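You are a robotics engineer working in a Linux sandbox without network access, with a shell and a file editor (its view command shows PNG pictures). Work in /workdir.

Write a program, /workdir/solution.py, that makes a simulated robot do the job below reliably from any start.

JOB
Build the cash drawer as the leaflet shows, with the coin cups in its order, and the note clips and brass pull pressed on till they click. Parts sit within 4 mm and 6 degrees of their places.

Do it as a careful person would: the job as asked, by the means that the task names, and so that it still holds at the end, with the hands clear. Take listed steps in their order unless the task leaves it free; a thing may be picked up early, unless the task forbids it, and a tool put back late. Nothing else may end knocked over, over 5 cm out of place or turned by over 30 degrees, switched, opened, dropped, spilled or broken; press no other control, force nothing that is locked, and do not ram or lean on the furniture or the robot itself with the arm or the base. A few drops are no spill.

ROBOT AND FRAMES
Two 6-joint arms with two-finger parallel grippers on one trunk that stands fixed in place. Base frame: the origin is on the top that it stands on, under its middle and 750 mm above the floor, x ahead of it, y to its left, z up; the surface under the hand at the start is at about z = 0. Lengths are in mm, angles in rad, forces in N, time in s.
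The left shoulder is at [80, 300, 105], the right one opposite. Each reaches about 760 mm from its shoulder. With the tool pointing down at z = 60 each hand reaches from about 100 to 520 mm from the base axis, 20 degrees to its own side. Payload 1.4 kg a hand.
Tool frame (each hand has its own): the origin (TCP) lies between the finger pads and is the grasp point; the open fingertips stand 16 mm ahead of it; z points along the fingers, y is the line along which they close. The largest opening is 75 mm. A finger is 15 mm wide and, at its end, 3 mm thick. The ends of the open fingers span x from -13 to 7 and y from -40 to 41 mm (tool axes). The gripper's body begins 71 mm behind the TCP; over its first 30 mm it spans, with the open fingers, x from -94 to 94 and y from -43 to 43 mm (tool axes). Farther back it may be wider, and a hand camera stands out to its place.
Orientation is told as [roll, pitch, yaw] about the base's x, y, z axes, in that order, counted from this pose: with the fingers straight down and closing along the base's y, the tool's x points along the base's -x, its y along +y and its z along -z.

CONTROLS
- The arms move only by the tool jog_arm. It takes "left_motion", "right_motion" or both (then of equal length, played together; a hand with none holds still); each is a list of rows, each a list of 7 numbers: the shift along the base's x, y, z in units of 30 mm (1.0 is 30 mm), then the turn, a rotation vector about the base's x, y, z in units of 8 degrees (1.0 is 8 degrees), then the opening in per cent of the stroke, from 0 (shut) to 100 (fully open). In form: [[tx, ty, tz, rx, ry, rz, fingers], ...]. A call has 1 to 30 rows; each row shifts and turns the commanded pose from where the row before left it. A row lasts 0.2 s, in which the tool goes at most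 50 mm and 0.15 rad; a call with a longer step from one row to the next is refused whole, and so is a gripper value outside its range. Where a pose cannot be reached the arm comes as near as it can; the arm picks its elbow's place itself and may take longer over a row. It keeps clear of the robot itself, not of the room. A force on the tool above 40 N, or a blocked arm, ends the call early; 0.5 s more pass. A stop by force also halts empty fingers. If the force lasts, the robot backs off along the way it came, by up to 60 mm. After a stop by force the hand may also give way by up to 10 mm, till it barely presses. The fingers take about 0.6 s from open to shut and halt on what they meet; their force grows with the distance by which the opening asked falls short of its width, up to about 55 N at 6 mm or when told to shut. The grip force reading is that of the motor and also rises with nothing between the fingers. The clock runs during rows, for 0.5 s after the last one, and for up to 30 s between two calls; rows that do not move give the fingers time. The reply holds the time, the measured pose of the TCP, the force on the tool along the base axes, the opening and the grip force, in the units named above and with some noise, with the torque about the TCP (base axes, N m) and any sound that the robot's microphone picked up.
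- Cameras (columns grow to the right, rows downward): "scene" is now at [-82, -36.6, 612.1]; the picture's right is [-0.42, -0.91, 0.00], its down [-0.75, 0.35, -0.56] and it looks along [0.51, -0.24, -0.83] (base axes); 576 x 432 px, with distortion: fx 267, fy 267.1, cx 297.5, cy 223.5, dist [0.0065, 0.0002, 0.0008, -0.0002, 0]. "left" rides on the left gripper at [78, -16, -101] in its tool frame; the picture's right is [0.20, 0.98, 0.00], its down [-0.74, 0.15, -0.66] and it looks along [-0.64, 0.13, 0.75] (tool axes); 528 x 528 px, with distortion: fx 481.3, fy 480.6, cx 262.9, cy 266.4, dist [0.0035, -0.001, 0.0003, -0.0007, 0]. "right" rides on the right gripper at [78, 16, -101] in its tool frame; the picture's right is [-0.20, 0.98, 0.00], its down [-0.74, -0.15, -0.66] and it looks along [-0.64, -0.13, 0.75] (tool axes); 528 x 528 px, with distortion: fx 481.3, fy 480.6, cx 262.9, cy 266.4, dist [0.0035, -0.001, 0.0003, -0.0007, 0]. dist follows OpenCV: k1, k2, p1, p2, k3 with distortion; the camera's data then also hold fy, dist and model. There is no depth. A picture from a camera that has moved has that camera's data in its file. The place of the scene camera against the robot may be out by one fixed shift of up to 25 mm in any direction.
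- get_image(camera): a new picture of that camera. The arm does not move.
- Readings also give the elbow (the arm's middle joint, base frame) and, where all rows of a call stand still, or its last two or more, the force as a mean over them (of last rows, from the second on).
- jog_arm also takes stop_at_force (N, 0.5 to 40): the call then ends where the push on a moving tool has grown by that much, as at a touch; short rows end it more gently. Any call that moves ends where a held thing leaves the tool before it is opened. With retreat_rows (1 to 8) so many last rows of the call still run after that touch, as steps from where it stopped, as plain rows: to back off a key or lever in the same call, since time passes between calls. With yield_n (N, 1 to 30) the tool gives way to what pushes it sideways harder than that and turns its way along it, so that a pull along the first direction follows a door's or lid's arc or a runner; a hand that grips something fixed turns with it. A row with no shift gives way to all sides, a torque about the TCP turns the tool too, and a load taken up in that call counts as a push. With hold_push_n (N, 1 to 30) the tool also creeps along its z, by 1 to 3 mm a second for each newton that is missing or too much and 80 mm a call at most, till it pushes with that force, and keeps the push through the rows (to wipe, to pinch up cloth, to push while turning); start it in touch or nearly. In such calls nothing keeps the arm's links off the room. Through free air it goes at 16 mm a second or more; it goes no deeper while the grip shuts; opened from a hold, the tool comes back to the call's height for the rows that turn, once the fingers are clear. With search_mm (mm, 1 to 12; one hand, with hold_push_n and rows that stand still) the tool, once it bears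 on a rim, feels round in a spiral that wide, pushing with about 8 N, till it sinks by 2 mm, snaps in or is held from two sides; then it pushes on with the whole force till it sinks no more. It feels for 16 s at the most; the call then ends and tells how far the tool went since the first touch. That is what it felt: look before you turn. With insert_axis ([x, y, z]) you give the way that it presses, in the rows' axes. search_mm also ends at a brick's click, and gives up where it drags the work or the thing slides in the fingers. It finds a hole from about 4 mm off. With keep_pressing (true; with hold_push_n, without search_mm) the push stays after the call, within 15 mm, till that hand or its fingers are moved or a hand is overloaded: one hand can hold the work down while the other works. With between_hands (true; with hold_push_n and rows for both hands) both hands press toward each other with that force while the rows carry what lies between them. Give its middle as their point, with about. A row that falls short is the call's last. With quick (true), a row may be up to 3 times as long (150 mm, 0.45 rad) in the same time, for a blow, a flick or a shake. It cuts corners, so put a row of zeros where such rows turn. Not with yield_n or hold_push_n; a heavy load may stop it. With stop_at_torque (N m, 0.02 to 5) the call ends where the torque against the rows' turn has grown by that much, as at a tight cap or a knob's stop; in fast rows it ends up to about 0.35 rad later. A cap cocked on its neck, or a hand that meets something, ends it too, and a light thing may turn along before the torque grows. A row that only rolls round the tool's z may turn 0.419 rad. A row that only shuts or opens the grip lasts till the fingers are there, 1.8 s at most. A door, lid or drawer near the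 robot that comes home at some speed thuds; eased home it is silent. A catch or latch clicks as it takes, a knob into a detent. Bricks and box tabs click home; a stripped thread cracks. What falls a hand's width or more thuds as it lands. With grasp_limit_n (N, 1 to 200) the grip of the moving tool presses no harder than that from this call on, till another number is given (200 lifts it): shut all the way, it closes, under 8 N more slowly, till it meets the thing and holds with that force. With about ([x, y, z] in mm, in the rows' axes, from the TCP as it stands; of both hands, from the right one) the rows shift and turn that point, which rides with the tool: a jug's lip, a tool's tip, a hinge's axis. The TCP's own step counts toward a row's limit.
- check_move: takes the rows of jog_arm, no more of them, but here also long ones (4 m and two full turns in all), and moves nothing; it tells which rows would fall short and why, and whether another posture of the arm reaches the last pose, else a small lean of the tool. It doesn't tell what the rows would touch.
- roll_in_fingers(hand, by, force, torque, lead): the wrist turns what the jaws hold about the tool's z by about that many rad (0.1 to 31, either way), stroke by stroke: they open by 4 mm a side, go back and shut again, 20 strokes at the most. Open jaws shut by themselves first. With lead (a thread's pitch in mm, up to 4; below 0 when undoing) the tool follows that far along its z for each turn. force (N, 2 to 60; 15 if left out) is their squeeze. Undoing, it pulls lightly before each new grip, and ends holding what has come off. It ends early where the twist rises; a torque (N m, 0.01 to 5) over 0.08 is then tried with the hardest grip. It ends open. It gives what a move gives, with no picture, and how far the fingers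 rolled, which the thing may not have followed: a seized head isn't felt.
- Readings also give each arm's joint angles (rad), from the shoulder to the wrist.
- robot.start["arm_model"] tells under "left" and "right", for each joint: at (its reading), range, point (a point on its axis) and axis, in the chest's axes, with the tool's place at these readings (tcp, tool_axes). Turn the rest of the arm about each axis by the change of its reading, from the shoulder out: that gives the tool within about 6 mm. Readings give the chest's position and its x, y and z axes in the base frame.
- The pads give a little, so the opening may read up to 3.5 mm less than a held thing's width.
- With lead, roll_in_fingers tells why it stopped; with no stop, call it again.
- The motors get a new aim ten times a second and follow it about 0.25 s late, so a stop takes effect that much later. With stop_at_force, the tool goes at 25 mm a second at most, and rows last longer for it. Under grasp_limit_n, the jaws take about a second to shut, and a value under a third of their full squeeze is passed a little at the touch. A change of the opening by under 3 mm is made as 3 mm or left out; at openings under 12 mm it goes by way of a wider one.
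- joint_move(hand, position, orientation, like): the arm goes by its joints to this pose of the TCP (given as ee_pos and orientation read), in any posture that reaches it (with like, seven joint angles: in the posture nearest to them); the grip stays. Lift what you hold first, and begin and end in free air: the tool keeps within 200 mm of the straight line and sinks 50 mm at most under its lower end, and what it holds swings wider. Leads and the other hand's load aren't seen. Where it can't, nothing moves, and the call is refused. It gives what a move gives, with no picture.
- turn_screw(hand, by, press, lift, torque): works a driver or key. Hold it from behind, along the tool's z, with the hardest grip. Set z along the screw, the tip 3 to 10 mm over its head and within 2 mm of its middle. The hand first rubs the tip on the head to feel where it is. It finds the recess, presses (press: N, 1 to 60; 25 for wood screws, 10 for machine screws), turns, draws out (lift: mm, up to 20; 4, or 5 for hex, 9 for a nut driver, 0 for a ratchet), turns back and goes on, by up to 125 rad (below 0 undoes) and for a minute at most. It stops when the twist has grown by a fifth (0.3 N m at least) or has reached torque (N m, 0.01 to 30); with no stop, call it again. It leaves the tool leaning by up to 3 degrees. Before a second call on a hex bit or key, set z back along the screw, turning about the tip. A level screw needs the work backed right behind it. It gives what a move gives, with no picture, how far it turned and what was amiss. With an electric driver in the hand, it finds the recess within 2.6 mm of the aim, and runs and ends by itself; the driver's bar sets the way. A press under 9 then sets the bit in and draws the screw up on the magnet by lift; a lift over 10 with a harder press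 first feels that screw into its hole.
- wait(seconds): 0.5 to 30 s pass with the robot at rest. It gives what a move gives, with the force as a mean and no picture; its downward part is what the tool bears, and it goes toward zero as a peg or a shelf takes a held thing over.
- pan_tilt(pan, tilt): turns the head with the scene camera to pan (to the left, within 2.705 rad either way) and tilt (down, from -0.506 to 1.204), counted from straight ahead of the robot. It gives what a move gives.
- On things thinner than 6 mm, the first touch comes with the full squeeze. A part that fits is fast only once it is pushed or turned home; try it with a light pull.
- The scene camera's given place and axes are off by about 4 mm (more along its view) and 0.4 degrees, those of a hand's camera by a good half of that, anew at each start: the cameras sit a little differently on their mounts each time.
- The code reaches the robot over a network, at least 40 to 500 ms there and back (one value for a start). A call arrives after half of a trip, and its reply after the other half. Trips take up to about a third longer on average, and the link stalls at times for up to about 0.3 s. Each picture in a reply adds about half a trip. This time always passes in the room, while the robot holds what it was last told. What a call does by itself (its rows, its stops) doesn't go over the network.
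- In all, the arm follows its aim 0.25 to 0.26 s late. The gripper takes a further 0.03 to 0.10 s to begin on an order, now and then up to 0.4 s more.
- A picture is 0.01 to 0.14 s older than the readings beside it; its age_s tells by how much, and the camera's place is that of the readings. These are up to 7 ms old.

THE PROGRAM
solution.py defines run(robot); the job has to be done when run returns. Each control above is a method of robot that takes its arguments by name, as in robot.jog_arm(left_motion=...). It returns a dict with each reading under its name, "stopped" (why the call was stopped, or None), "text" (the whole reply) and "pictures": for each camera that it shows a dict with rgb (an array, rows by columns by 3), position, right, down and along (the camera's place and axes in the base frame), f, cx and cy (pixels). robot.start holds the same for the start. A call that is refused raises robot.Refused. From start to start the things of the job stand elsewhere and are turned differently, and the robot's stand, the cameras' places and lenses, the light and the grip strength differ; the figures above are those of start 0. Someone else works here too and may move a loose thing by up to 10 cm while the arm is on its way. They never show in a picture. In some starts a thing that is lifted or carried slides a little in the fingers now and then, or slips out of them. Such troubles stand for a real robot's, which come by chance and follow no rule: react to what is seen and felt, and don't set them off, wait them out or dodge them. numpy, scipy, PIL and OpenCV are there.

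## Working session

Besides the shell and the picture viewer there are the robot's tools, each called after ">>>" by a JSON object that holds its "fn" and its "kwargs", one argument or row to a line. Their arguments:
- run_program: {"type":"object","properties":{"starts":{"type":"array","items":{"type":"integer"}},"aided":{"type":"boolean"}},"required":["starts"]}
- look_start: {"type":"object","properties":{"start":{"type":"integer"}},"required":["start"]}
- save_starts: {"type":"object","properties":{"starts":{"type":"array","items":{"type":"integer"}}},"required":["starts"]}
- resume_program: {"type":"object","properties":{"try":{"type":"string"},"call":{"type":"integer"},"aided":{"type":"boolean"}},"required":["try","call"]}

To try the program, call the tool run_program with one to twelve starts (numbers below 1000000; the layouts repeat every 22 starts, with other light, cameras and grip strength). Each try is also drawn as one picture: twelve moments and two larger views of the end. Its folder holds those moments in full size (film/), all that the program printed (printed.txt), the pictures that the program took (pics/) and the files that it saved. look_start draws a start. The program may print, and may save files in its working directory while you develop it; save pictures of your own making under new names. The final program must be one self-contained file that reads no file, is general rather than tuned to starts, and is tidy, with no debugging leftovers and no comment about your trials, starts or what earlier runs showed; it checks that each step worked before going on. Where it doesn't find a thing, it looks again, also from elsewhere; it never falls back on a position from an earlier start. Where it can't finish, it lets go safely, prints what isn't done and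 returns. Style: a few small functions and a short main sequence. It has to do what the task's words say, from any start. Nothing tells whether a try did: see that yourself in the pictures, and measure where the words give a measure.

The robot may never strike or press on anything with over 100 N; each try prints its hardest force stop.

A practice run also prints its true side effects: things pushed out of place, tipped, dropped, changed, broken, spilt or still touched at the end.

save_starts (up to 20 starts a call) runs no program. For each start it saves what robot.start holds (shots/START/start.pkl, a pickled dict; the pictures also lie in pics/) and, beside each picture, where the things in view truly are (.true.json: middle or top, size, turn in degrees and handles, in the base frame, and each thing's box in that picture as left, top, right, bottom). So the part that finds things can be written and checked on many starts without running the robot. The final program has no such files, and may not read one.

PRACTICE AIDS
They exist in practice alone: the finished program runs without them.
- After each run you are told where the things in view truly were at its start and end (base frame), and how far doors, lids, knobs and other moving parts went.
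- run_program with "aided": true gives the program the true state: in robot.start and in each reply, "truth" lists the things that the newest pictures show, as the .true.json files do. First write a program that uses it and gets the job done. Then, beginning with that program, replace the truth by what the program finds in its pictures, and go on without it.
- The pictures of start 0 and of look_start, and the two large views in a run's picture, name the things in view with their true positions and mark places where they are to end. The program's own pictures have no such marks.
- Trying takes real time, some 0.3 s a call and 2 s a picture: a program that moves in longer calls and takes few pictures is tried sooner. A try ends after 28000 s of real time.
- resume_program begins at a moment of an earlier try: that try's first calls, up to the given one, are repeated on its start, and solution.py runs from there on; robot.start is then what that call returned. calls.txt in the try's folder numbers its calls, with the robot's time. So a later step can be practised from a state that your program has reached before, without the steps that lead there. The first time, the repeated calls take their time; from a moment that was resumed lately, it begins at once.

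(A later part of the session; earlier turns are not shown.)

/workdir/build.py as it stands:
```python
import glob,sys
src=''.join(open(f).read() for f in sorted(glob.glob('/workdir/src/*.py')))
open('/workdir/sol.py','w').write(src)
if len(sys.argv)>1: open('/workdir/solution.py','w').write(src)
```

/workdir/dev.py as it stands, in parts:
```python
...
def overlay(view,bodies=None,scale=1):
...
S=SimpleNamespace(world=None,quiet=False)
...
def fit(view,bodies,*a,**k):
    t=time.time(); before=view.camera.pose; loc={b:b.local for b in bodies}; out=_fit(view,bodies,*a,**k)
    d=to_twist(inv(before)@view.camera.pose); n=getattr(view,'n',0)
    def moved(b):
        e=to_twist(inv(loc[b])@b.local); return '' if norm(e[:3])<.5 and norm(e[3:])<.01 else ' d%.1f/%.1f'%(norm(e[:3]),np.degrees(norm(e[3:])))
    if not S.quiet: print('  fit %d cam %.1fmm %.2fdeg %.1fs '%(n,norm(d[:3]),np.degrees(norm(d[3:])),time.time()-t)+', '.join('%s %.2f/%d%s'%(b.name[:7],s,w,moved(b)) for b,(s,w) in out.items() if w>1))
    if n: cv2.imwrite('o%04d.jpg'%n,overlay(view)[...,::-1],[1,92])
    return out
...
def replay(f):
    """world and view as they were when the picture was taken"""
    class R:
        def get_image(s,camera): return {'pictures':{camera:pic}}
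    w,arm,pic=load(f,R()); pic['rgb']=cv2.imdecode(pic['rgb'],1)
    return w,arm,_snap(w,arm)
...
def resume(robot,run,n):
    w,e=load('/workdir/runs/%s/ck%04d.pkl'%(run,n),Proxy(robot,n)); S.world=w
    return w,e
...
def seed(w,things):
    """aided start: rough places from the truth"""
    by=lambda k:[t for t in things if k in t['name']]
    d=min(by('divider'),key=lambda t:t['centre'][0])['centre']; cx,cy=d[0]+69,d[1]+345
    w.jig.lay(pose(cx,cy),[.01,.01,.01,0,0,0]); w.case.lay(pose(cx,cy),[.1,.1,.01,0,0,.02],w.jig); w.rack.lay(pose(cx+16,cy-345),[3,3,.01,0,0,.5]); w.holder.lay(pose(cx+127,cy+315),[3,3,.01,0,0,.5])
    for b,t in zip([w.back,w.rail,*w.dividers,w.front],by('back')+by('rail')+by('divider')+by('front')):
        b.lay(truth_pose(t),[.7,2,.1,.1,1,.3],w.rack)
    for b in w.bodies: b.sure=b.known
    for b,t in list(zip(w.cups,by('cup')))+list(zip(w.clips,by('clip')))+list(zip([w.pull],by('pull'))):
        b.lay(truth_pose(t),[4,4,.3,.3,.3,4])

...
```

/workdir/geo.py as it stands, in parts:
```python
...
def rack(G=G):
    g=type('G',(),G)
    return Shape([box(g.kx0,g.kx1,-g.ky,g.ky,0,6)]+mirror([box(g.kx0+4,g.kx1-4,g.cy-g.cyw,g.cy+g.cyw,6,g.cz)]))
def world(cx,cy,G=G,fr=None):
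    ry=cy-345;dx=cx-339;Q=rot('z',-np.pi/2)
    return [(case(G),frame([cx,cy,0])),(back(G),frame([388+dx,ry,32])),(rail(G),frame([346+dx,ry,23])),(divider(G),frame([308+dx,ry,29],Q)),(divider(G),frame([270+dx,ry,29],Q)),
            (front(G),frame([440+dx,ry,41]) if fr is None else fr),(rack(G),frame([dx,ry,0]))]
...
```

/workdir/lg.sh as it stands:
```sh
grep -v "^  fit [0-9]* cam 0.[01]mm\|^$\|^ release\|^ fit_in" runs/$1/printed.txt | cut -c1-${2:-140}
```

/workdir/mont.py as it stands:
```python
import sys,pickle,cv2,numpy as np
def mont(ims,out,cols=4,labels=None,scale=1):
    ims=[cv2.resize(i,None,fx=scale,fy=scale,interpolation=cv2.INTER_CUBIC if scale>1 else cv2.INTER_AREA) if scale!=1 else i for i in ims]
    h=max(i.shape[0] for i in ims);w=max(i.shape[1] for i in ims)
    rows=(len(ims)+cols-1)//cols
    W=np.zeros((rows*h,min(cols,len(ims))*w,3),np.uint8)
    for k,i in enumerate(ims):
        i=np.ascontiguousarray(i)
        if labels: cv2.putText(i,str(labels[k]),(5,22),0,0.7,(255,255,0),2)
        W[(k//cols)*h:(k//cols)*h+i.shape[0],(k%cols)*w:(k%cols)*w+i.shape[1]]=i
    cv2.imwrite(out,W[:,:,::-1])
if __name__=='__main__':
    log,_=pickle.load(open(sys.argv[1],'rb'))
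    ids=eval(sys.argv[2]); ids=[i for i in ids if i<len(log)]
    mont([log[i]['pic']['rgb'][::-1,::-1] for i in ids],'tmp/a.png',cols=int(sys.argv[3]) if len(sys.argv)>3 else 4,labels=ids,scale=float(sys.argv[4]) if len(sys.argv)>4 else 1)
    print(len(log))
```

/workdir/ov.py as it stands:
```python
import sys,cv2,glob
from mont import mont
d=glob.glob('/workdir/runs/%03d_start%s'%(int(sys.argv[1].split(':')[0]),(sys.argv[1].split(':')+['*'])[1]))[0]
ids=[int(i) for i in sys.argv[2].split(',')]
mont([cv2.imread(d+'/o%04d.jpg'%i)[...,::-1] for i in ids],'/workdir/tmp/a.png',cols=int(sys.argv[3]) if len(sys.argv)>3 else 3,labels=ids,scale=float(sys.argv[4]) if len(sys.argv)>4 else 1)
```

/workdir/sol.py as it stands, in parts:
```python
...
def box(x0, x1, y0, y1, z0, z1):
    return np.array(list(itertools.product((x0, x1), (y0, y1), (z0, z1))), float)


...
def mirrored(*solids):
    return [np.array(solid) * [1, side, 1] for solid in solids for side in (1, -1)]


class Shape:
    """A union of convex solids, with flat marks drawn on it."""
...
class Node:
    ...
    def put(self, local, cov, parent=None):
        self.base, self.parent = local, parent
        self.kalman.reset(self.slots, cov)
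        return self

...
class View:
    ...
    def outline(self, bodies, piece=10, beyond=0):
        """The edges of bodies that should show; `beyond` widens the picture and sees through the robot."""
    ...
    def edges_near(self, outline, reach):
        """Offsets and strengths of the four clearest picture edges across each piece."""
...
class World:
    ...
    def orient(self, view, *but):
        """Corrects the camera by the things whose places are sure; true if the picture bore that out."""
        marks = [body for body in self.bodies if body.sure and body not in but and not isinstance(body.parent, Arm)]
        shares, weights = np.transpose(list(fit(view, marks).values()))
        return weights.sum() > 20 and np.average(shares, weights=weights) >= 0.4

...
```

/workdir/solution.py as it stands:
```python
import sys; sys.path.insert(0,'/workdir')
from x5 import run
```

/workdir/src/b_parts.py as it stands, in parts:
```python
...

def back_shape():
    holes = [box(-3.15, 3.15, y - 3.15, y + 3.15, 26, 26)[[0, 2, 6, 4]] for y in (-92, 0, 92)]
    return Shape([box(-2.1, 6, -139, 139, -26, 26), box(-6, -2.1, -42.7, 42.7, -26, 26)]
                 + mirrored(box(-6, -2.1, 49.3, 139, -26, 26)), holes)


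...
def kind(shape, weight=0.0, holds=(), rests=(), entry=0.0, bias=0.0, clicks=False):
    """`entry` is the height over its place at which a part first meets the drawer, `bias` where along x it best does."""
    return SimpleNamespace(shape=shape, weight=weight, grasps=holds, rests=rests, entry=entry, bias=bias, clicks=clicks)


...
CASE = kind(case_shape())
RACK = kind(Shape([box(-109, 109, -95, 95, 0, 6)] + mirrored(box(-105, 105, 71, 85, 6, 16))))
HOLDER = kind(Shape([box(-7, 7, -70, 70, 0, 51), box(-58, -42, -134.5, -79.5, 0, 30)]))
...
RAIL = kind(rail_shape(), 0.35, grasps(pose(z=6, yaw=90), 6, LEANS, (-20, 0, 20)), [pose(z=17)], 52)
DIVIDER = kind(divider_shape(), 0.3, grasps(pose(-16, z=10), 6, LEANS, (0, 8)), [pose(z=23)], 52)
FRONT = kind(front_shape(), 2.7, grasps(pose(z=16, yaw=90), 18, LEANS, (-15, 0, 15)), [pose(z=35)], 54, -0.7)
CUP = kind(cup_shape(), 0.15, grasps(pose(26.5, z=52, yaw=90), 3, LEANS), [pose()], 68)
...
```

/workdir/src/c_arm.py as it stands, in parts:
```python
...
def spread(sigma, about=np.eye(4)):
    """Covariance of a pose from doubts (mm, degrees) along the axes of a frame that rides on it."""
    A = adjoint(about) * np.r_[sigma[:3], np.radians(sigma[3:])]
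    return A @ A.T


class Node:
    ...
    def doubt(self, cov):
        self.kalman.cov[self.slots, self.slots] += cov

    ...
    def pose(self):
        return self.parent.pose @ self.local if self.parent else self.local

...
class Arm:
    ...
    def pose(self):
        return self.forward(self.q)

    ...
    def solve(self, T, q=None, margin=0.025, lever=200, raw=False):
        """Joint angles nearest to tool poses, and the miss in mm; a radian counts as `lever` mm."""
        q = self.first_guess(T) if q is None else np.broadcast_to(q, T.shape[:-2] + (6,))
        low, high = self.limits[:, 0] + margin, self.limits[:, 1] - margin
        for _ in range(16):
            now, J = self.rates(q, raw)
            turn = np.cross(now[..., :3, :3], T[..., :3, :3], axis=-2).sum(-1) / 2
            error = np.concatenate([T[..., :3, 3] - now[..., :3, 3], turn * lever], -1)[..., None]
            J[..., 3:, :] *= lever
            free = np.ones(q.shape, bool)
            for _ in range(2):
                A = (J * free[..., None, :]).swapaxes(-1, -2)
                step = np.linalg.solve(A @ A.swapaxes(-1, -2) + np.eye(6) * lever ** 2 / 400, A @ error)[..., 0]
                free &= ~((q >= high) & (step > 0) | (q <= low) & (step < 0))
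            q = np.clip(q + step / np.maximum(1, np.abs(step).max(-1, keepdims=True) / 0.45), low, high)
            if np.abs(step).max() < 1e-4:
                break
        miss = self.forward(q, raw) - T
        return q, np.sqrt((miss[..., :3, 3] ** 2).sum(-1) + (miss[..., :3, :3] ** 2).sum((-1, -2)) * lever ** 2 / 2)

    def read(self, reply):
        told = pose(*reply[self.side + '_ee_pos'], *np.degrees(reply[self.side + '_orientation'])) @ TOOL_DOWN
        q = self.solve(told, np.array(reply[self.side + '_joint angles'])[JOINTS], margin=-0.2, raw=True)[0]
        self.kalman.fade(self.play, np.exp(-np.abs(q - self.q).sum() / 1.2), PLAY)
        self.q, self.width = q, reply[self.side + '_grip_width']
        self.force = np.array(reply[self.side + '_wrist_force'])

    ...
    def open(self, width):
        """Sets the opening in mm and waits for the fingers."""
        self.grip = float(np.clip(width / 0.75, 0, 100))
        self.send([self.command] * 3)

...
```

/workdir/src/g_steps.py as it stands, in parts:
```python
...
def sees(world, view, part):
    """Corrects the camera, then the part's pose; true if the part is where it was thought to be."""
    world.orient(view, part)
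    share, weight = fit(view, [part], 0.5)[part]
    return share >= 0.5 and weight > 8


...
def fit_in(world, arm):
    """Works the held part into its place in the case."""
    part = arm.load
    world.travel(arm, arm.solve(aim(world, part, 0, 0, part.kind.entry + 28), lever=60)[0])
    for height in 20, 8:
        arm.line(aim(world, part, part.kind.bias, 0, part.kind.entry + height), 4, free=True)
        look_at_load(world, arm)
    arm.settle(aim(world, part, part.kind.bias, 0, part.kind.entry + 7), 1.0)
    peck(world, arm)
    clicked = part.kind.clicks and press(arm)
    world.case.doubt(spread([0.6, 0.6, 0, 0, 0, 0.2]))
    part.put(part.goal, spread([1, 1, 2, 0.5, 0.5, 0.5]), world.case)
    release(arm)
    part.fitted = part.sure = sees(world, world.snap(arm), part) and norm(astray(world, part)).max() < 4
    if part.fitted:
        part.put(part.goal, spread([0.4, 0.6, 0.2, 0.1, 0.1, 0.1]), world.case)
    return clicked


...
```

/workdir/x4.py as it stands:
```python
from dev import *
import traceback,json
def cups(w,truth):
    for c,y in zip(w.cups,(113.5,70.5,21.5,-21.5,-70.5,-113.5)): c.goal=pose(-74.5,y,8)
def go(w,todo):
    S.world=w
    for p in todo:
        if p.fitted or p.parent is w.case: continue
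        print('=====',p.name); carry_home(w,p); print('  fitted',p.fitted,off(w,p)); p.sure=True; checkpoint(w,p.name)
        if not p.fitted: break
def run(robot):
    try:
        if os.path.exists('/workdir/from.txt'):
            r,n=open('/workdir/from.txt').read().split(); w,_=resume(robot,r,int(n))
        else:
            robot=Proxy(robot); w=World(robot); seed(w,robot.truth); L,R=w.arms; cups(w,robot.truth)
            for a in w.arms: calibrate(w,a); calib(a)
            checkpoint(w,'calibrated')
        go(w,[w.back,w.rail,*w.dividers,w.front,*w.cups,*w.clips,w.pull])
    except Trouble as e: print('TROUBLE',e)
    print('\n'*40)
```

View /workdir/tmp/a.png

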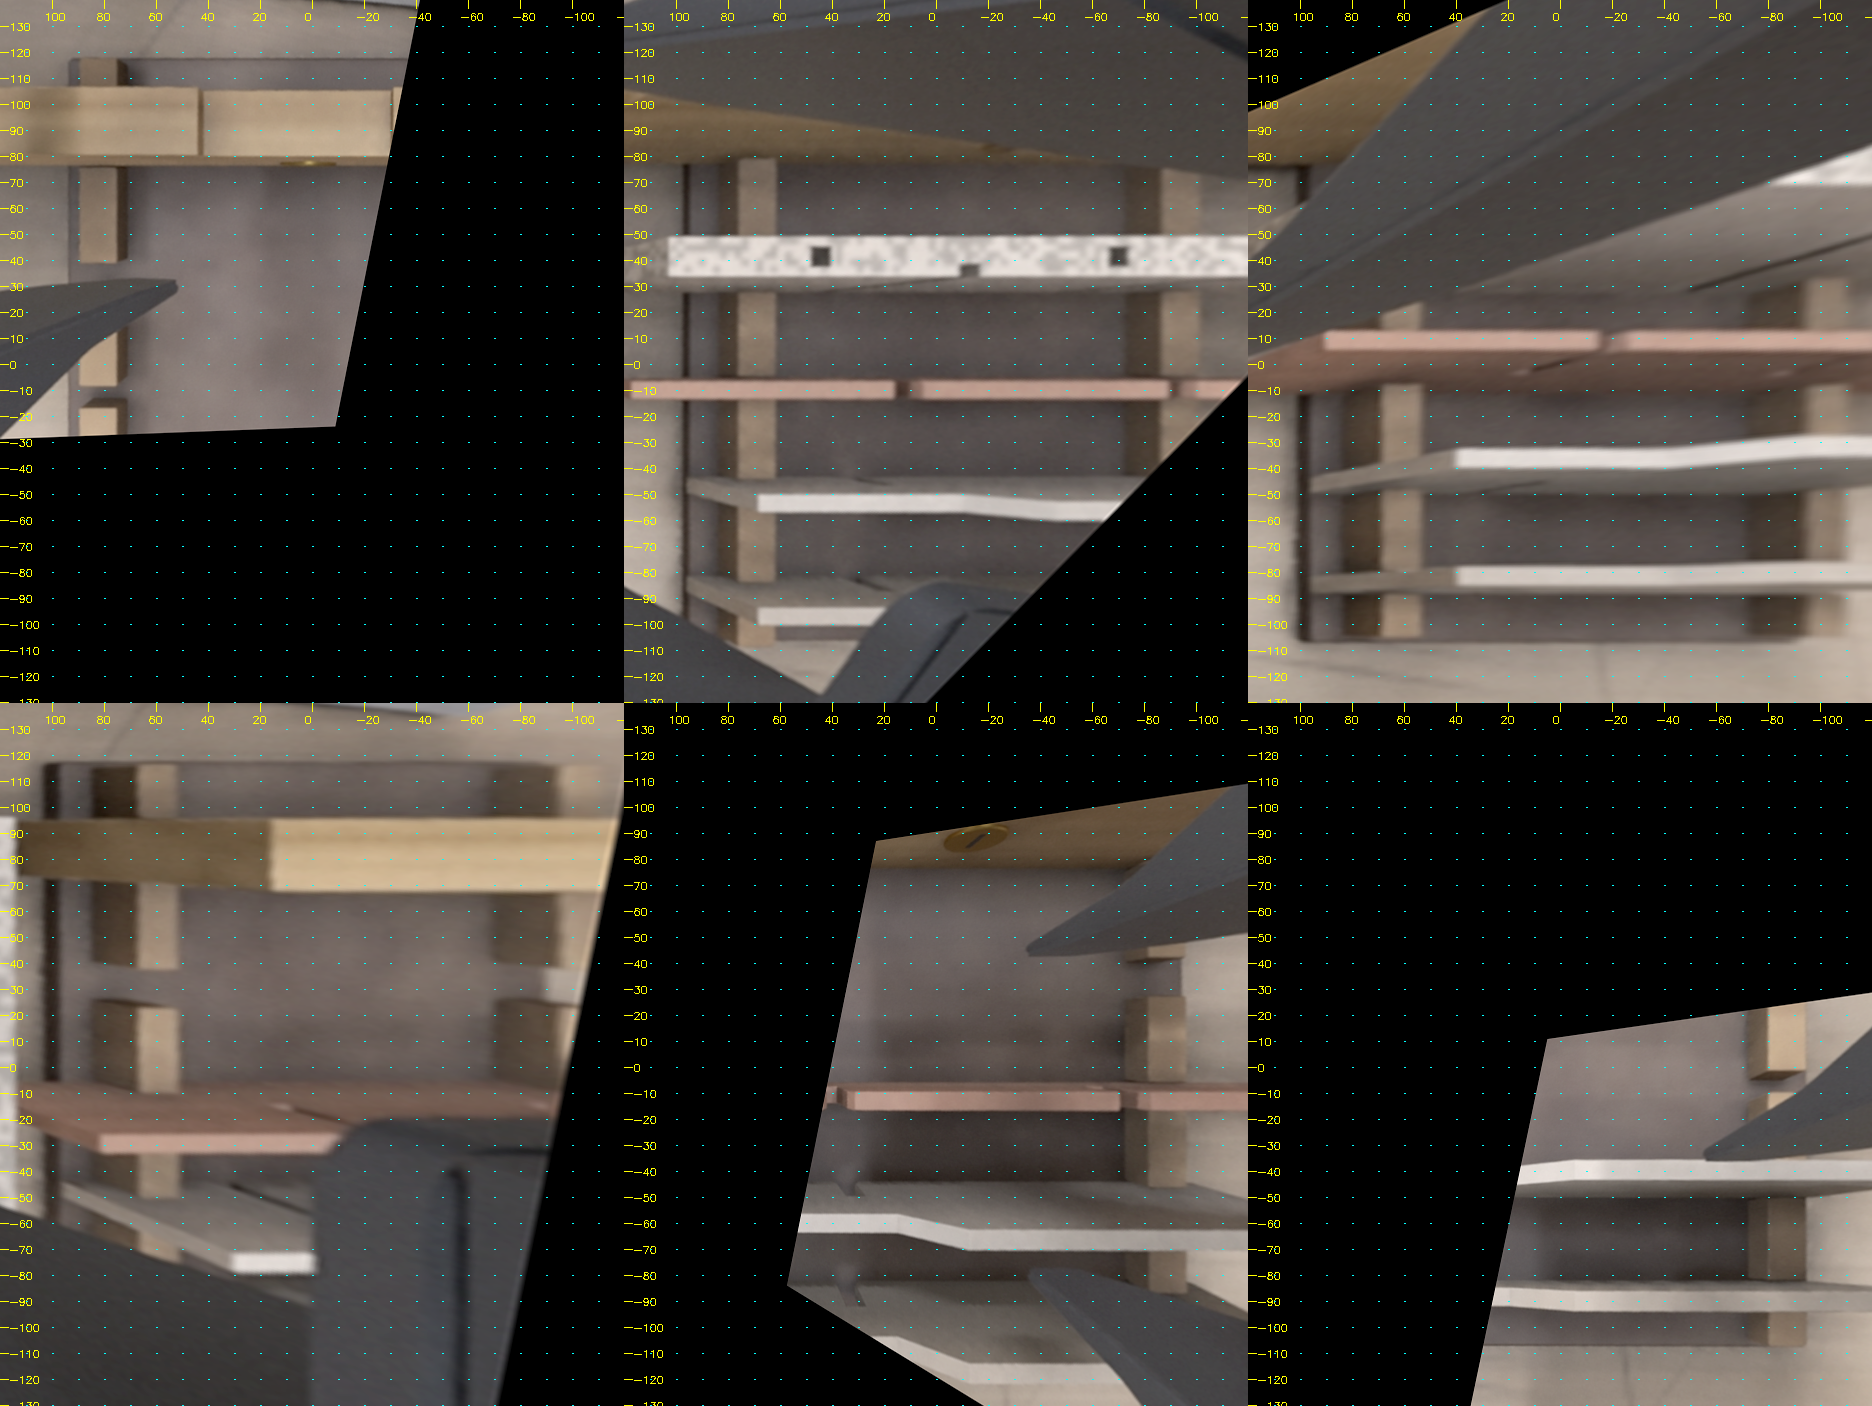

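```bash
cd /workdir && cat > mfit.py <<'E'
"""coordinate search on model parameters over stored views"""
from dev import *
S.quiet=True
def score(views,body_of,shape):
    tot=0
    for w,v in views:
        b=body_of(w); b.shape=shape; v.scene=[(n,shape if n is b else s) for n,s in v.scene]
        o=v.outline([b])
        if len(o.points)<3: continue
        off,st=v.edges_near(o,3); st=st**2/(st**2+.06**2)
        tot+=((st*np.exp(-.5*(off/.9)**2)).max(1)-.25)@o.weight
    return tot
def search(views,body_of,make,p,steps=(2,1,.5,.25)):
    best=score(views,body_of,make(**p))
    for st in steps:
        for _ in range(3):
            ch=False
            for k in p:
                for d in(st,-st):
                    q=dict(p); q[k]+=d; s=score(views,body_of,make(**q))
                    if s>best: best,p,ch=s,q,True; break
            if not ch: break
        print(st,round(best,1),p)
    return p
E
python - <<'E'
from mfit import *
import glob
views=[]
for f in ['runs/015_start0/v0193.pkl','runs/015_start0/v0148.pkl']+['runs/014_start0/v%04d.pkl'%n for n in(17,19,23,25,51,53,63,78,80)]:
    w,arm,v=replay(f); w.rack.sure=False; w.orient(v); w.rack.put(pose(360,-560),np.zeros((6,6))); views.append((w,v))
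    for b in w.bodies:
        if b.parent is w.rack: b.base=pose(-3.7,-.6)@b.base
def make(x0,x1,y,z,a,b,h,c):
    cuts=[x0]+[x+s*(t+c) for x,t in((-90,3),(-52,3),(-14,3),(28,6),(80,9)) for s in(-1,1)]+[x1]
    return Shape([box(x0,x1,-y,y,0,z)]+mirrored(*[box(p,q,a,b,z,h) for p,q in zip(cuts[::2],cuts[1::2])]))
search(views,lambda w:w.rack,make,dict(x0=-112,x1=112,y=95,z=6,a=71,b=85,h=18,c=1))
E
```

```text
2 220.8 {'x0': -112, 'x1': 112, 'y': 97, 'z': 6, 'a': 71, 'b': 85, 'h': 16, 'c': 1}
1 277.3 {'x0': -112, 'x1': 113, 'y': 97, 'z': 6, 'a': 71, 'b': 85, 'h': 17, 'c': 1}
0.5 289.8 {'x0': -112, 'x1': 113, 'y': 98.0, 'z': 6.5, 'a': 71, 'b': 85, 'h': 17, 'c': 1}
0.25 298.4 {'x0': -112, 'x1': 112.75, 'y': 97.75, 'z': 6.5, 'a': 71.25, 'b': 85, 'h': 16.75, 'c': 1}
```

```bash
cd /workdir && python - <<'E'
from mfit import *
from mont import mont
import glob
views=[]
for f in ['runs/015_start0/v0193.pkl','runs/015_start0/v0148.pkl']+['runs/014_start0/v%04d.pkl'%n for n in(17,19,23,25,51,53,63,78,80)]:
    w,arm,v=replay(f); w.rack.sure=False; w.orient(v)
    P={b:b.pose for b in w.bodies if b.parent is w.rack}
    w.rack.put(pose(360,-560),np.zeros((6,6))); views.append((w,v))
    for b,T in P.items(): b.put(T,np.zeros((6,6)))
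def make(x0,x1,y,z,a,b,h,c):
    cuts=[x0]+[x+s*(t+c) for x,t in((-90,3),(-52,3),(-14,3),(28,6),(80,9)) for s in(-1,1)]+[x1]
    return Shape([box(x0,x1,-y,y,0,z)]+mirrored(*[box(p,q,a,b,z,h) for p,q in zip(cuts[::2],cuts[1::2])]))
for h in 18,20,22:
    p=search(views,lambda w:w.rack,make,dict(x0=-112,x1=112,y=94,z=6,a=71,b=85,h=h,c=1),(1,.5))
sh=make(-112,112,94,6,71,85,18,1); score(views,lambda w:w.rack,sh)
mont([overlay(v,[w.rack],1) for w,v in [views[i] for i in(0,1,3,4,6,9)]],'tmp/a.png',cols=3,scale=1.2)
E
```

```text
1 297.1 {'x0': -112, 'x1': 113, 'y': 94, 'z': 6, 'a': 71, 'b': 85, 'h': 17, 'c': 1}
0.5 304.3 {'x0': -112, 'x1': 113, 'y': 94, 'z': 6.5, 'a': 71, 'b': 85, 'h': 17, 'c': 1}
1 143.3 {'x0': -112, 'x1': 113, 'y': 94, 'z': 6, 'a': 72, 'b': 84, 'h': 22, 'c': 1}
0.5 147.4 {'x0': -112, 'x1': 113, 'y': 94, 'z': 6, 'a': 72.5, 'b': 84.5, 'h': 22, 'c': 1}
1 143.3 {'x0': -112, 'x1': 113, 'y': 94, 'z': 6, 'a': 72, 'b': 84, 'h': 22, 'c': 1}
0.5 147.4 {'x0': -112, 'x1': 113, 'y': 94, 'z': 6, 'a': 72.5, 'b': 84.5, 'h': 22, 'c': 1}
```

View /workdir/tmp/a.png

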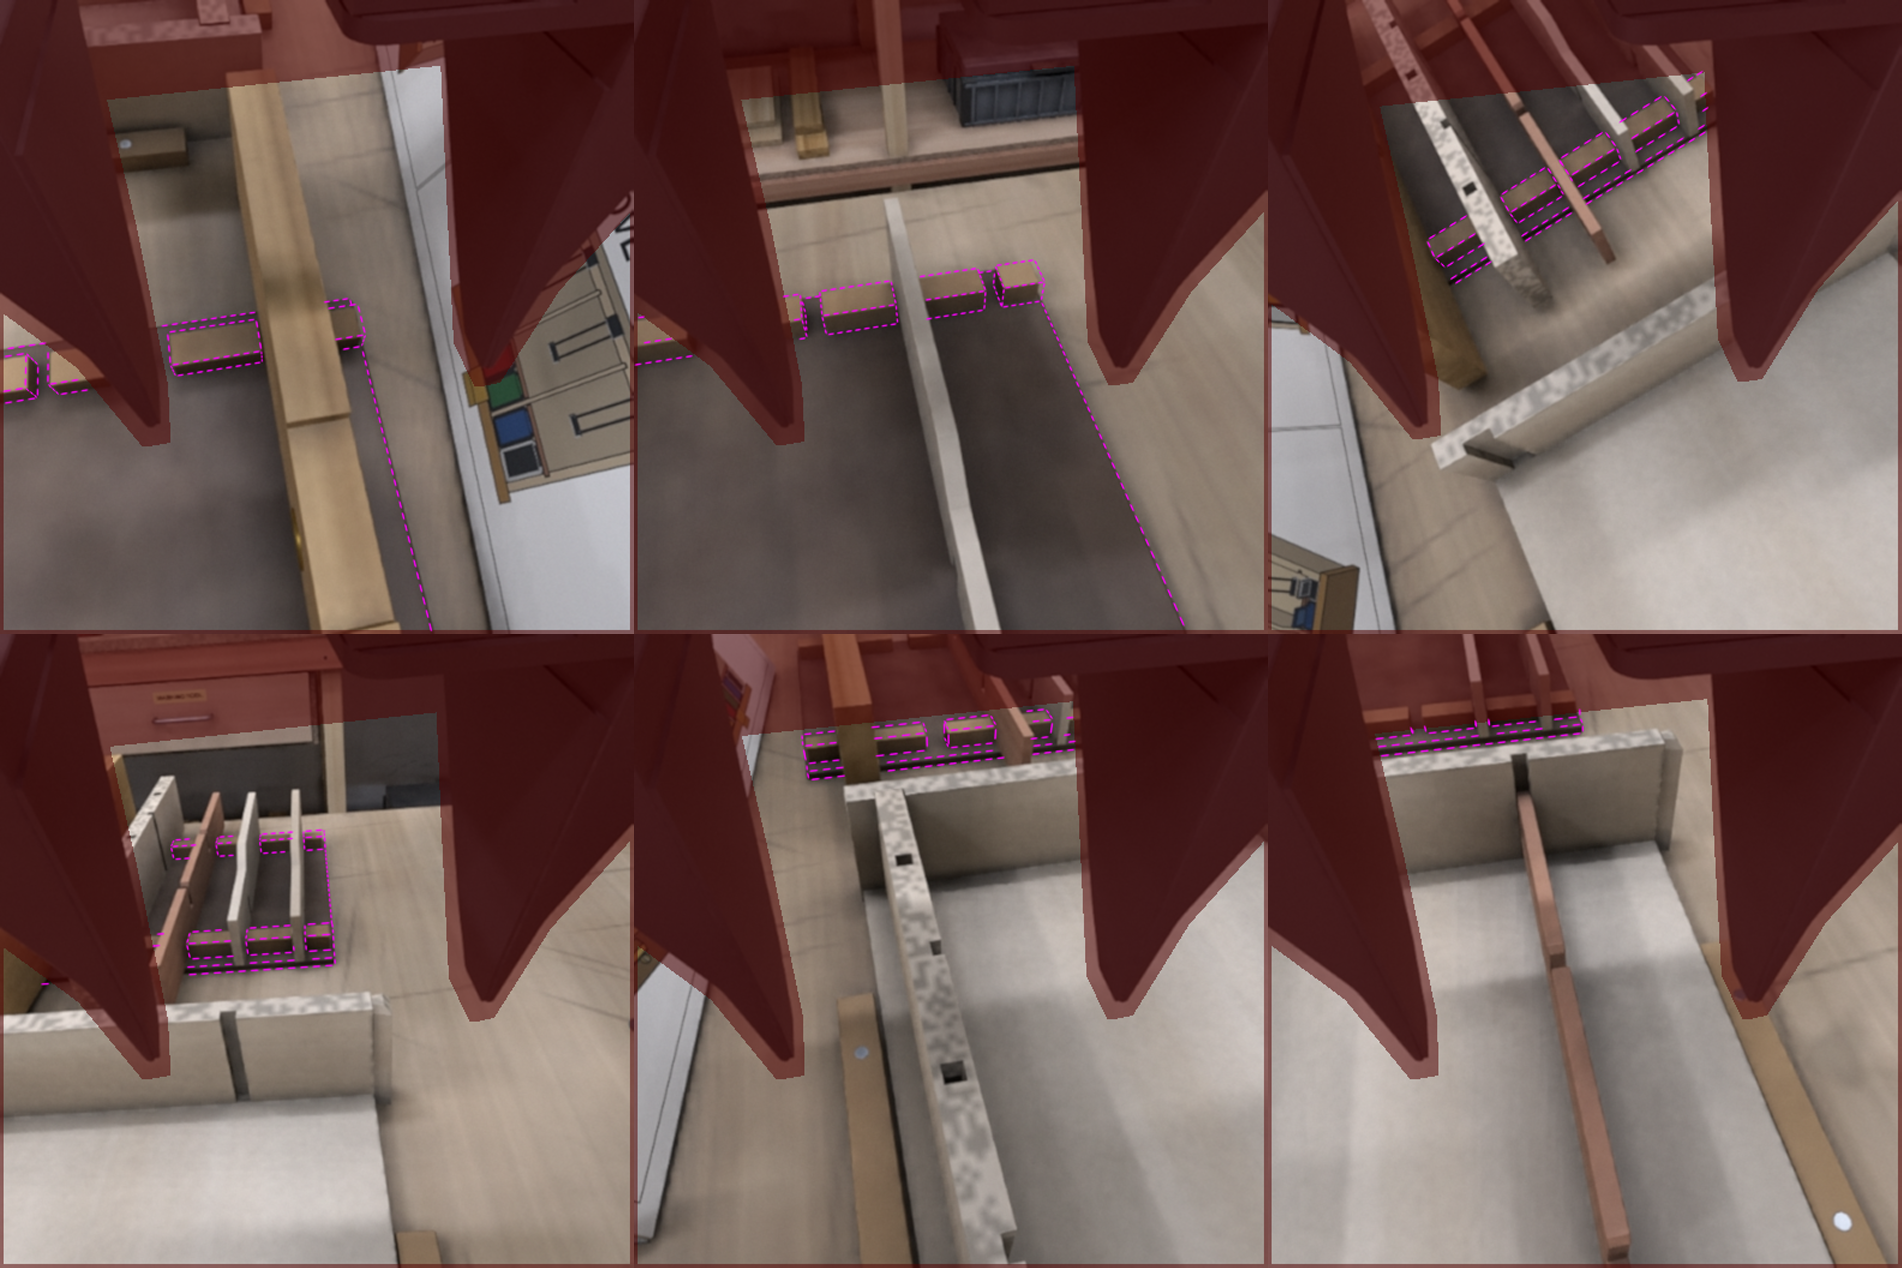

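```bash
cd /workdir && python - <<'E'
import re
def sub(f,a,b):
    s=open(f).read(); assert a in s,(f,a); open(f,'w').write(s.replace(a,b,1))
sub('src/b_parts.py',"RACK = kind(Shape([box(-109, 109, -95, 95, 0, 6)] + mirrored(box(-105, 105, 71, 85, 6, 16))))","RACK = kind(rack_shape())")
sub('src/b_parts.py',"def back_shape():",'''def rack_shape():
    teeth = (-112, -94), (-86, -56), (-48, -18), (-10, 21), (35, 70), (90, 112.5)
    return Shape([box(-112, 112.5, -94, 94, 0, 6)] + mirrored(*(box(*tooth, 71, 85, 6, 16.8) for tooth in teeth)))


def back_shape():''')
sub('src/b_parts.py',"[pose(z=23)], 52)","[pose(z=23)], 52, 0.8)")
sub('src/g_steps.py','''    share, weight = fit(view, [part], 0.5)[part]
    return share >= 0.5 and weight > 8
''','''    for _ in range(2):
        share, weight = fit(view, [part], 0.5)[part]
        if share >= 0.5 and weight > 8:
            return True
        part.doubt(spread([3, 3, 2, 1, 1, 2], pose(*part.shape.middle)))
    return False
''')
sub('src/g_steps.py',"spread([0.4, 0.6, 0.2, 0.1, 0.1, 0.1]), world.case)","spread([1, 1.5, 0.2, 0.2, 0.2, 1.5] if part.kind is CUP else [0.4, 0.6, 0.2, 0.1, 0.1, 0.1]), world.case)")
sub('dev.py',"pose(cx+16,cy-345)","pose(cx+21,cy-345)")
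sub('x4.py',"w,_=resume(robot,r,int(n))","""w,_=resume(robot,r,int(n))
            if r<'016':
                w.rack.base=w.rack.base@pose(3.9,.5); w.rack.doubt(spread([.5,.5,0,0,0,.1]))
                for b in w.bodies:
                    if b.parent is w.rack: b.base=pose(-3.9,-.5)@b.base""")
sub('x4.py',"        if not p.fitted: break\n","")
E
python build.py; echo "015_start0 191" > from.txt; printf "import sys; sys.path.insert(0,'/workdir')\nfrom x4 import run\n" > solution.py; python -c "import x4"
```

```text
(no output)
```

>>> {"fn": "resume_program", "kwargs": {
  "try": "015_start0",
  "call": 191,
  "aided": true
}}

```text
start 0: the program ran to its end; ended at 1026 s after 227 calls; force stops 1, the hardest at 40 N; side effects: none; picture: runs/017_start0/film.png
truly, at the start (base frame, mm): notched cross rail middle [346.0, -560.0, 23.0], turned -90.0 degrees; drawer divider middle [270.0, -560.0, 29.0], turned -90.0 degrees; drawer divider middle [308.0, -560.0, 29.0], turned -90.0 degrees; grooved back board middle [388.0, -560.0, 32.0], turned -90.0 degrees; oak drawer front middle [440.0, -560.0, 41.0], turned -90.0 degrees; coin cup middle [95.0, 53.0, 27.0], turned -154.0 degrees; coin cup middle [310.0, 141.0, 27.0], turned -92.0 degrees; coin cup middle [320.0, 43.0, 27.0], turned 139.0 degrees; coin cup middle [194.0, -11.0, 27.0], turned -81.0 degrees; coin cup middle [121.0, -109.0, 27.0], turned -78.0 degrees; coin cup middle [190.0, 93.0, 27.0], turned 108.0 degrees; note clip middle [426.0, 150.0, 34.0], turned -90.0 degrees; note clip middle [426.0, 100.0, 34.0], turned -90.0 degrees; note clip middle [426.0, 50.0, 34.0], turned -90.0 degrees; brass edge pull middle [455.0, -21.0, 9.0], turned 37.0 degrees; yellow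 plug middle [331.0, 280.0, 7.0], turned -90.0 degrees
truly, at the end (base frame, mm): notched cross rail middle [298.0, -214.0, 25.0], turned -90.0 degrees; drawer divider middle [334.0, -169.0, 31.0], turned 0.0 degrees; drawer divider middle [333.0, -260.0, 31.0], turned 0.0 degrees; grooved back board middle [433.0, -215.0, 34.0], turned -90.0 degrees; oak drawer front middle [226.0, -214.0, 42.0], turned -90.0 degrees; coin cup middle [265.0, -103.0, 35.0], turned -91.0 degrees; coin cup middle [264.0, -145.0, 35.0], turned -90.0 degrees; coin cup middle [265.0, -194.0, 35.0], turned -90.0 degrees; coin cup middle [263.0, -236.0, 35.0], turned -90.0 degrees; coin cup middle [264.0, -284.0, 35.0], turned -90.0 degrees; note clip middle [285.0, 82.0, 13.0], turned -155.0 degrees; note clip middle [426.0, 100.0, 34.0], turned -90.0 degrees; note clip middle [426.0, 50.0, 34.0], turned -90.0 degrees; brass edge pull middle [455.0, -21.0, 9.0], turned 37.0 degrees; yellow plug middle [331.0, 200.0, 7.0], turned -90.0 degrees; yellow lead middle [254.0, 240.0, 3.0]
 | 0.19 -0.09 0.04)
  [372] aim 0.0 0.0 88 (-1.3 0.4 88.1 | -0.15 0.38 0.01) F -1 1 1
  fit 373 cam 1.2mm 0.23deg 0.4s case 0.72/82, rack 0.73/120, cross r 0.74/15, oak fro 0.64/27, blue cu 0.63/53 d1.7/0.5
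  fit 373 cam 0.0mm 0.00deg 0.3s black c 0.71/152 d1.8/0.5
   in hand (1.9 -26.7 50.8 | 179.98 -0.49 90.14) off (-1.9 0.9 90.9 | -0.33 0.66 -0.29)
  [374] aim 0.0 -0.0 76 (-1.1 -0.2 76.8 | -0.21 0.13 -0.10) F 3 -0 2
  fit 375 cam 1.0mm 0.33deg 0.2s case 0.71/76, rack 0.72/109, cross r 0.80/17, oak fro 0.61/20, blue cu 0.66/61
  fit 375 cam 0.0mm 0.00deg 0.3s black c 0.73/151
   in hand (2.0 -26.8 50.8 | 180.00 -0.55 90.17) off (-0.7 0.9 76.2 | -0.03 0.24 0.13)
  [379] aim 0.9 0.4 61 (0.6 -0.6 61.0 | -0.04 0.14 -0.18) F 0 1 2
  [380] aim -0.4 0.3 50 (-1.8 -0.0 49.6 | -0.06 0.37 -0.15) F 5 -2 1
  [381] aim 0.9 0.0 39 (-0.1 -0.1 37.9 | -0.01 0.38 -0.16) F -1 -1 2
  [382] aim -0.0 0.0 27 (-0.5 0.0 26.5 | -0.05 0.08 0.12) F 2 -1 1
  [383] aim 0.3 -0.0 16 (-0.8 -0.8 15.0 | -0.13 0.26 -0.12) F -2 -0 1
  [384] aim 0.4 0.5 4 (-0.8 -0.1 2.8 | -0.02 0.38 0.03) F -0 0 2
  [385] aim 0.4 0.0 -8 (-1.0 2.1 -2.0 | 0.68 -0.00 -0.18) F -0 -0 10
  [386] aim 0.6 -0.9 -13 (-1.3 1.2 -2.6 | 0.41 0.03 0.23) F 1 1 13
 release [386] F [ 0.6  1.  13.3]
  fit 391 cam 0.6mm 0.19deg 0.4s case 0.77/80, rack 0.75/124, cross r 0.77/25, oak fro 0.75/32, blue cu 0.63/69
  fit 391 cam 0.0mm 0.01deg 0.1s black c 0.74/75 d2.4/0.5
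 fit_in -> False [391]
  fitted True (0.0 0.0 0.0 | 0.00 0.00 -0.00)
CHECKPOINT black cup 391 t=951
===== note clip
route note clip [('left', '(0.0 0.0 19.0 | 180.00 16.00 180.00)', '(310.0 40.0 10.2 | -0.00 26.90 -60.00)'), ('right', '(0.0 0.0 19.0 | 180.00 8.00 180.00)', None)]
  fit 394 cam 2.4mm 0.29deg 0.4s clip ho 0.78/39
  fit 394 cam 0.5mm 0.05deg 0.1s note cl 0.70/52 d1.1/1.4
 hold [399] width 25.2 (-0.6 0.5 0.9 | -0.09 -0.19 0.20)
  fit 402 cam 1.6mm 0.48deg 0.3s jig 0.66/31, clip ho 0.78/11
  fit 402 cam 0.2mm 0.04deg 0.1s note cl 0.72/129 d2.5/0.6
   in hand (4.5 -0.0 19.4 | -179.91 -16.36 179.42) off (-123.2 256.4 -33.2 | 0.36 27.65 -57.30)
 release [403] F [ 6.6 -7.4  3.4]
  fit 411 cam 1.2mm 0.08deg 0.3s jig 0.73/49, case 0.64/15, clip ho 0.84/5, oak fro 0.60/7
  fit 411 cam 0.1mm 0.02deg 0.2s note cl 0.69/76 d3.3/2.4
TROUBLE the right arm was stopped: stopped in row 1 (right hand): the force on the tool passed its limit at 40 N (the readings are from after the stop); the commanded pose is now the measured one
```

```bash
cd /workdir; sh lg.sh 017_start0 | grep -v "^  fit [0-9]" | head -70
```

```text
===== oak front
route oak front [('right', '(0.0 15.0 16.0 | -180.00 -16.00 -90.00)', None)]
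 hold [197] width 17.7 (-1.0 -0.1 -0.2 | -0.02 -0.31 -0.25)
  [200] aim -0.7 0.0 74 (-2.5 2.1 73.6 | -0.15 0.74 -0.03) F 2 -1 -2
   in hand (11.2 0.1 20.0 | -163.77 -0.13 -90.20) off (-2.8 2.1 73.0 | 0.35 0.90 -0.04)
  [202] aim -0.7 0.0 62 (-3.0 1.4 64.1 | 0.31 -0.03 -0.62) F 3 3 -1
   in hand (11.0 0.1 20.0 | -163.50 -0.16 -90.27) off (-3.2 1.3 63.5 | 0.49 0.11 -0.61)
  [207] aim -0.7 -0.2 47 (-1.4 1.9 47.7 | 0.03 0.22 0.09) F 1 2 1
  [208] aim -0.3 -0.9 37 (-0.8 0.5 39.3 | 0.16 -0.06 -0.04) F -1 2 -1
  [209] aim -0.6 -0.3 29 (-0.5 1.2 29.8 | 0.06 -0.01 0.07) F -0 0 1
  [210] aim -0.8 -0.7 19 (-0.5 1.4 19.3 | 0.18 -0.07 0.09) F -0 -0 0
  [211] aim -0.8 -0.8 9 (-0.5 1.3 10.2 | 0.07 -0.01 0.08) F -0 -0 1
  [212] aim -0.8 -0.7 -1 (-0.5 1.6 2.1 | 0.19 -0.07 0.10) F 1 2 2
  [213] aim -0.8 -0.9 -8 (-0.6 1.7 0.9 | 0.24 -0.08 -0.02) F 1 3 9
  fitted True (0.0 0.0 0.0 | 0.00 0.00 0.00)
CHECKPOINT oak front 218 t=527
===== white cup
route white cup [('right', '(26.5 0.0 52.0 | 180.00 -8.00 -90.00)', None)]
 hold [226] width 3.1 (0.6 -0.4 0.9 | 0.33 0.01 -0.24)
  [229] aim -0.0 -0.0 88 (-0.9 0.6 88.9 | 0.16 0.05 0.36) F 2 4 2
   in hand (-7.1 25.9 47.4 | -172.48 0.13 -89.84) off (-0.2 0.8 91.6 | -0.45 0.09 0.58)
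  [231] aim -0.0 -0.0 76 (-2.4 2.5 76.7 | 0.21 0.16 -0.08) F 4 7 2
   in hand (-7.1 25.9 47.3 | -172.60 0.09 -89.82) off (-2.3 1.7 76.8 | -0.07 0.28 -0.08)
  [235] aim 0.2 -0.2 61 (-1.5 1.9 61.5 | 0.17 -0.02 0.16) F -0 -1 2
  [236] aim 0.9 -0.9 51 (0.4 -0.2 52.0 | 0.05 -0.26 0.24) F 2 3 2
  [237] aim -0.2 0.1 41 (-2.4 0.7 41.1 | 0.03 0.11 0.05) F -0 -0 2
  [238] aim 0.9 -0.4 30 (-0.4 0.0 30.3 | -0.16 -0.01 0.24) F -0 -0 2
  [239] aim 0.2 -0.1 19 (-0.8 0.2 20.7 | 0.08 -0.02 0.16) F 0 0 3
  [240] aim 0.5 -0.1 10 (-1.1 -0.1 10.7 | -0.02 -0.03 0.16) F -1 0 2
  [241] aim 0.7 0.0 -0 (-0.7 0.4 3.5 | 0.11 -0.09 0.33) F -0 1 5
  [242] aim 0.4 -0.3 -7 (-0.6 0.5 2.6 | 0.17 -0.21 0.23) F 2 5 11
  fitted True (-0.0 0.0 0.0 | 0.00 0.00 -0.00)
CHECKPOINT white cup 247 t=597
===== yellow cup
route yellow cup [('right', '(26.5 0.0 52.0 | -180.00 24.00 -90.00)', None)]
 hold [256] width 3.1 (0.1 1.2 -0.7 | -0.18 0.16 -0.10)
  [259] aim 0.0 -0.0 88 (-1.3 0.5 88.5 | -0.07 0.47 0.25) F -1 2 2
   in hand (17.3 26.2 46.1 | 156.89 0.45 -89.75) off (-1.8 2.2 91.7 | 0.27 0.25 0.08)
  [261] aim 0.0 -0.0 76 (-0.7 -1.2 79.2 | 0.10 -0.31 0.20) F 4 3 2
   in hand (17.7 26.2 45.6 | 156.63 0.37 -89.74) off (-1.2 -1.5 79.4 | -0.20 -0.20 0.32)
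  [266] aim 0.3 -0.3 61 (-0.8 -0.8 59.9 | -0.49 0.12 0.04) F 0 1 2
  [267] aim 0.4 0.4 49 (-0.6 -0.3 50.7 | -0.19 0.02 -0.15) F 3 2 2
  [268] aim 0.4 0.1 40 (-1.0 -0.4 39.5 | -0.17 0.50 0.02) F 0 1 2
  [269] aim 0.5 0.2 29 (0.2 -0.2 32.3 | -0.26 0.01 -0.06) F 3 1 2
  [270] aim -0.1 0.1 21 (-1.3 0.6 21.2 | -0.15 0.48 0.17) F -0 -1 2
  [271] aim 0.7 -0.4 10 (-1.2 -0.4 9.7 | -0.45 0.83 -0.08) F 1 1 2
  [272] aim 0.6 0.2 -1 (-0.9 -0.2 1.2 | -0.21 0.15 0.25) F 4 2 2
  [273] aim 0.5 0.1 -10 (-1.4 -0.2 -0.1 | 0.17 0.49 -0.16) F 1 -0 11
  fitted True (0.0 0.0 0.0 | 0.00 0.00 -0.00)
CHECKPOINT yellow cup 278 t=669
===== red cup
route red cup [('right', '(26.5 0.0 52.0 | 180.00 0.00 -90.00)', None)]
 hold [285] width 3.1 (0.7 -0.5 -0.1 | 0.37 -0.07 0.14)
  [289] aim -0.0 -0.0 88 (-0.1 -0.0 89.6 | 0.02 -0.08 0.41) F 2 2 2
   in hand (-0.1 26.2 51.3 | 179.42 -0.01 -89.93) off (-0.9 0.1 89.8 | -0.52 0.06 0.43)
  [291] aim 0.0 0.0 76 (-1.5 1.2 78.7 | 0.34 -0.06 -0.03) F 4 3 2
   in hand (-0.1 26.3 51.4 | 179.50 -0.19 -89.89) off (-1.7 0.4 77.7 | 0.18 0.16 -0.01)
  [295] aim -0.2 -0.1 61 (-1.1 0.2 61.5 | 0.01 0.02 0.39) F 2 2 2
  [296] aim 0.6 -0.2 51 (-0.6 -0.1 50.2 | -0.16 0.40 0.10) F -1 1 2
  [297] aim 0.3 -0.0 39 (-0.6 1.0 41.8 | 0.20 -0.01 0.14) F 4 2 2
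  [298] aim 0.4 -0.6 31 (-0.6 -1.0 30.4 | -0.12 0.32 0.09) F -0 0 2
  [299] aim 0.3 0.6 20 (-1.4 1.1 19.9 | -0.20 0.71 0.08) F 0 -0 2
  [300] aim 0.7 -0.7 9 (0.6 -1.2 10.8 | -0.14 0.01 0.03) F 4 4 2
  [301] aim -0.4 0.7 -0 (-1.7 0.0 -0.7 | -0.16 0.40 0.19) F 1 -1 2
  [302] aim 0.9 -0.0 -11 (-1.1 -1.3 -2.0 | -0.27 0.46 -0.09) F -0 1 13
  fitted True (0.0 0.0 0.0 | 0.00 0.00 0.00)
CHECKPOINT red cup 307 t=744
===== green cup
route green cup [('right', '(26.5 0.0 52.0 | 180.00 0.00 -90.00)', None)]
 hold [313] width 3.1 (0.9 0.3 1.6 | -0.28 0.43 0.28)
```

View /workdir/runs/017_start0/film.png

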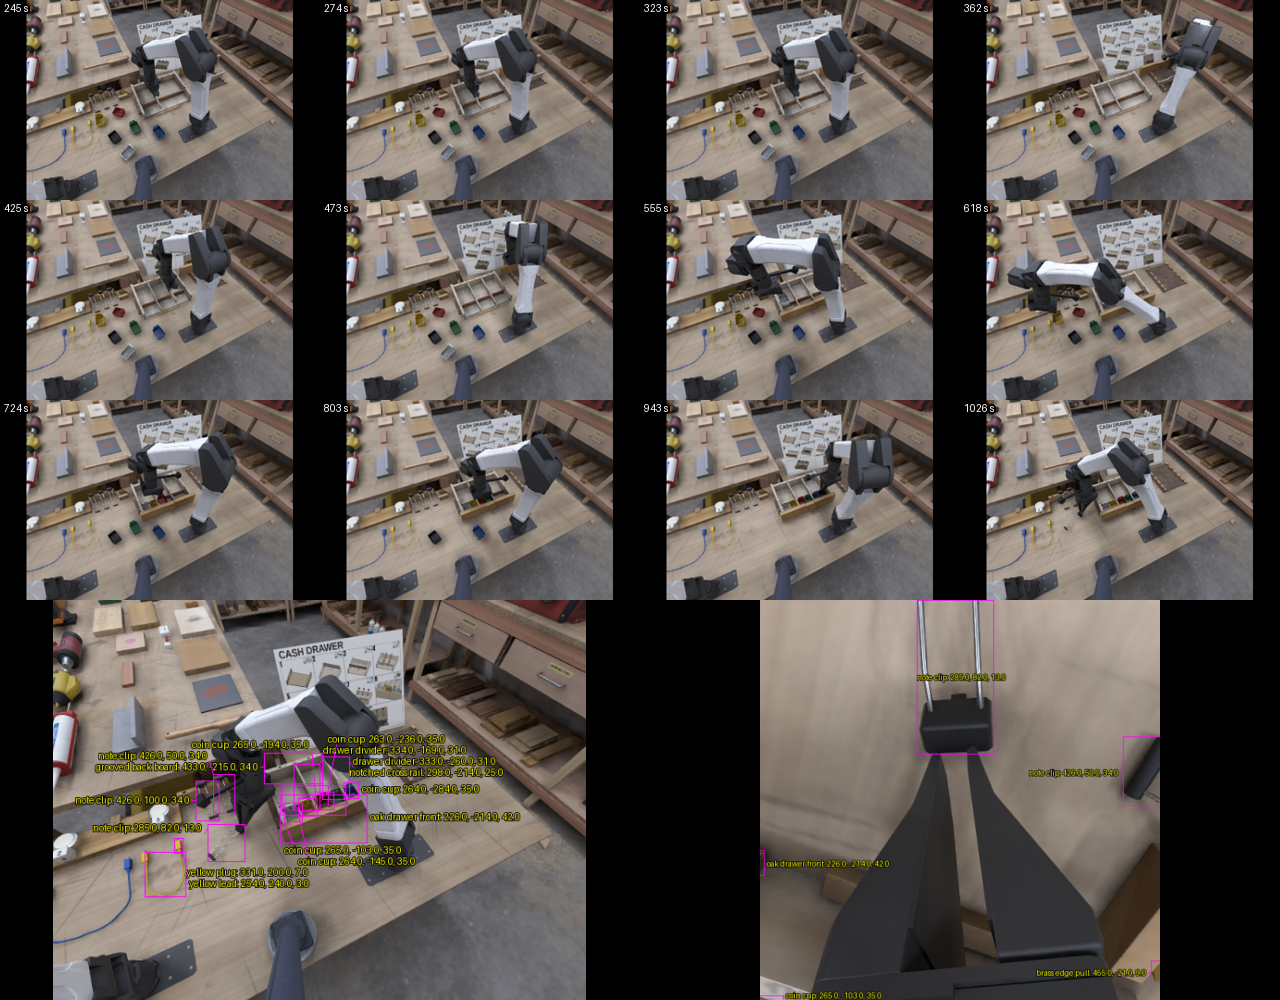

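```bash
cd /workdir && tail -12 runs/017_start0/calls.txt | cut -c1-260; python ov.py 17 394,402,411 3 1.2
```

```text
407 995.6 s jog_arm
408 1002.7 s jog_arm
409 1009.9 s jog_arm
410 1012.2 s jog_arm
411 1012.7 s get_image
412 1015.3 s jog_arm
413 1017.3 s jog_arm
414 1019.5 s jog_arm
415 1021.0 s jog_arm
416 1022.5 s jog_arm
417 1024.0 s jog_arm
418 1025.3 s jog_arm
```

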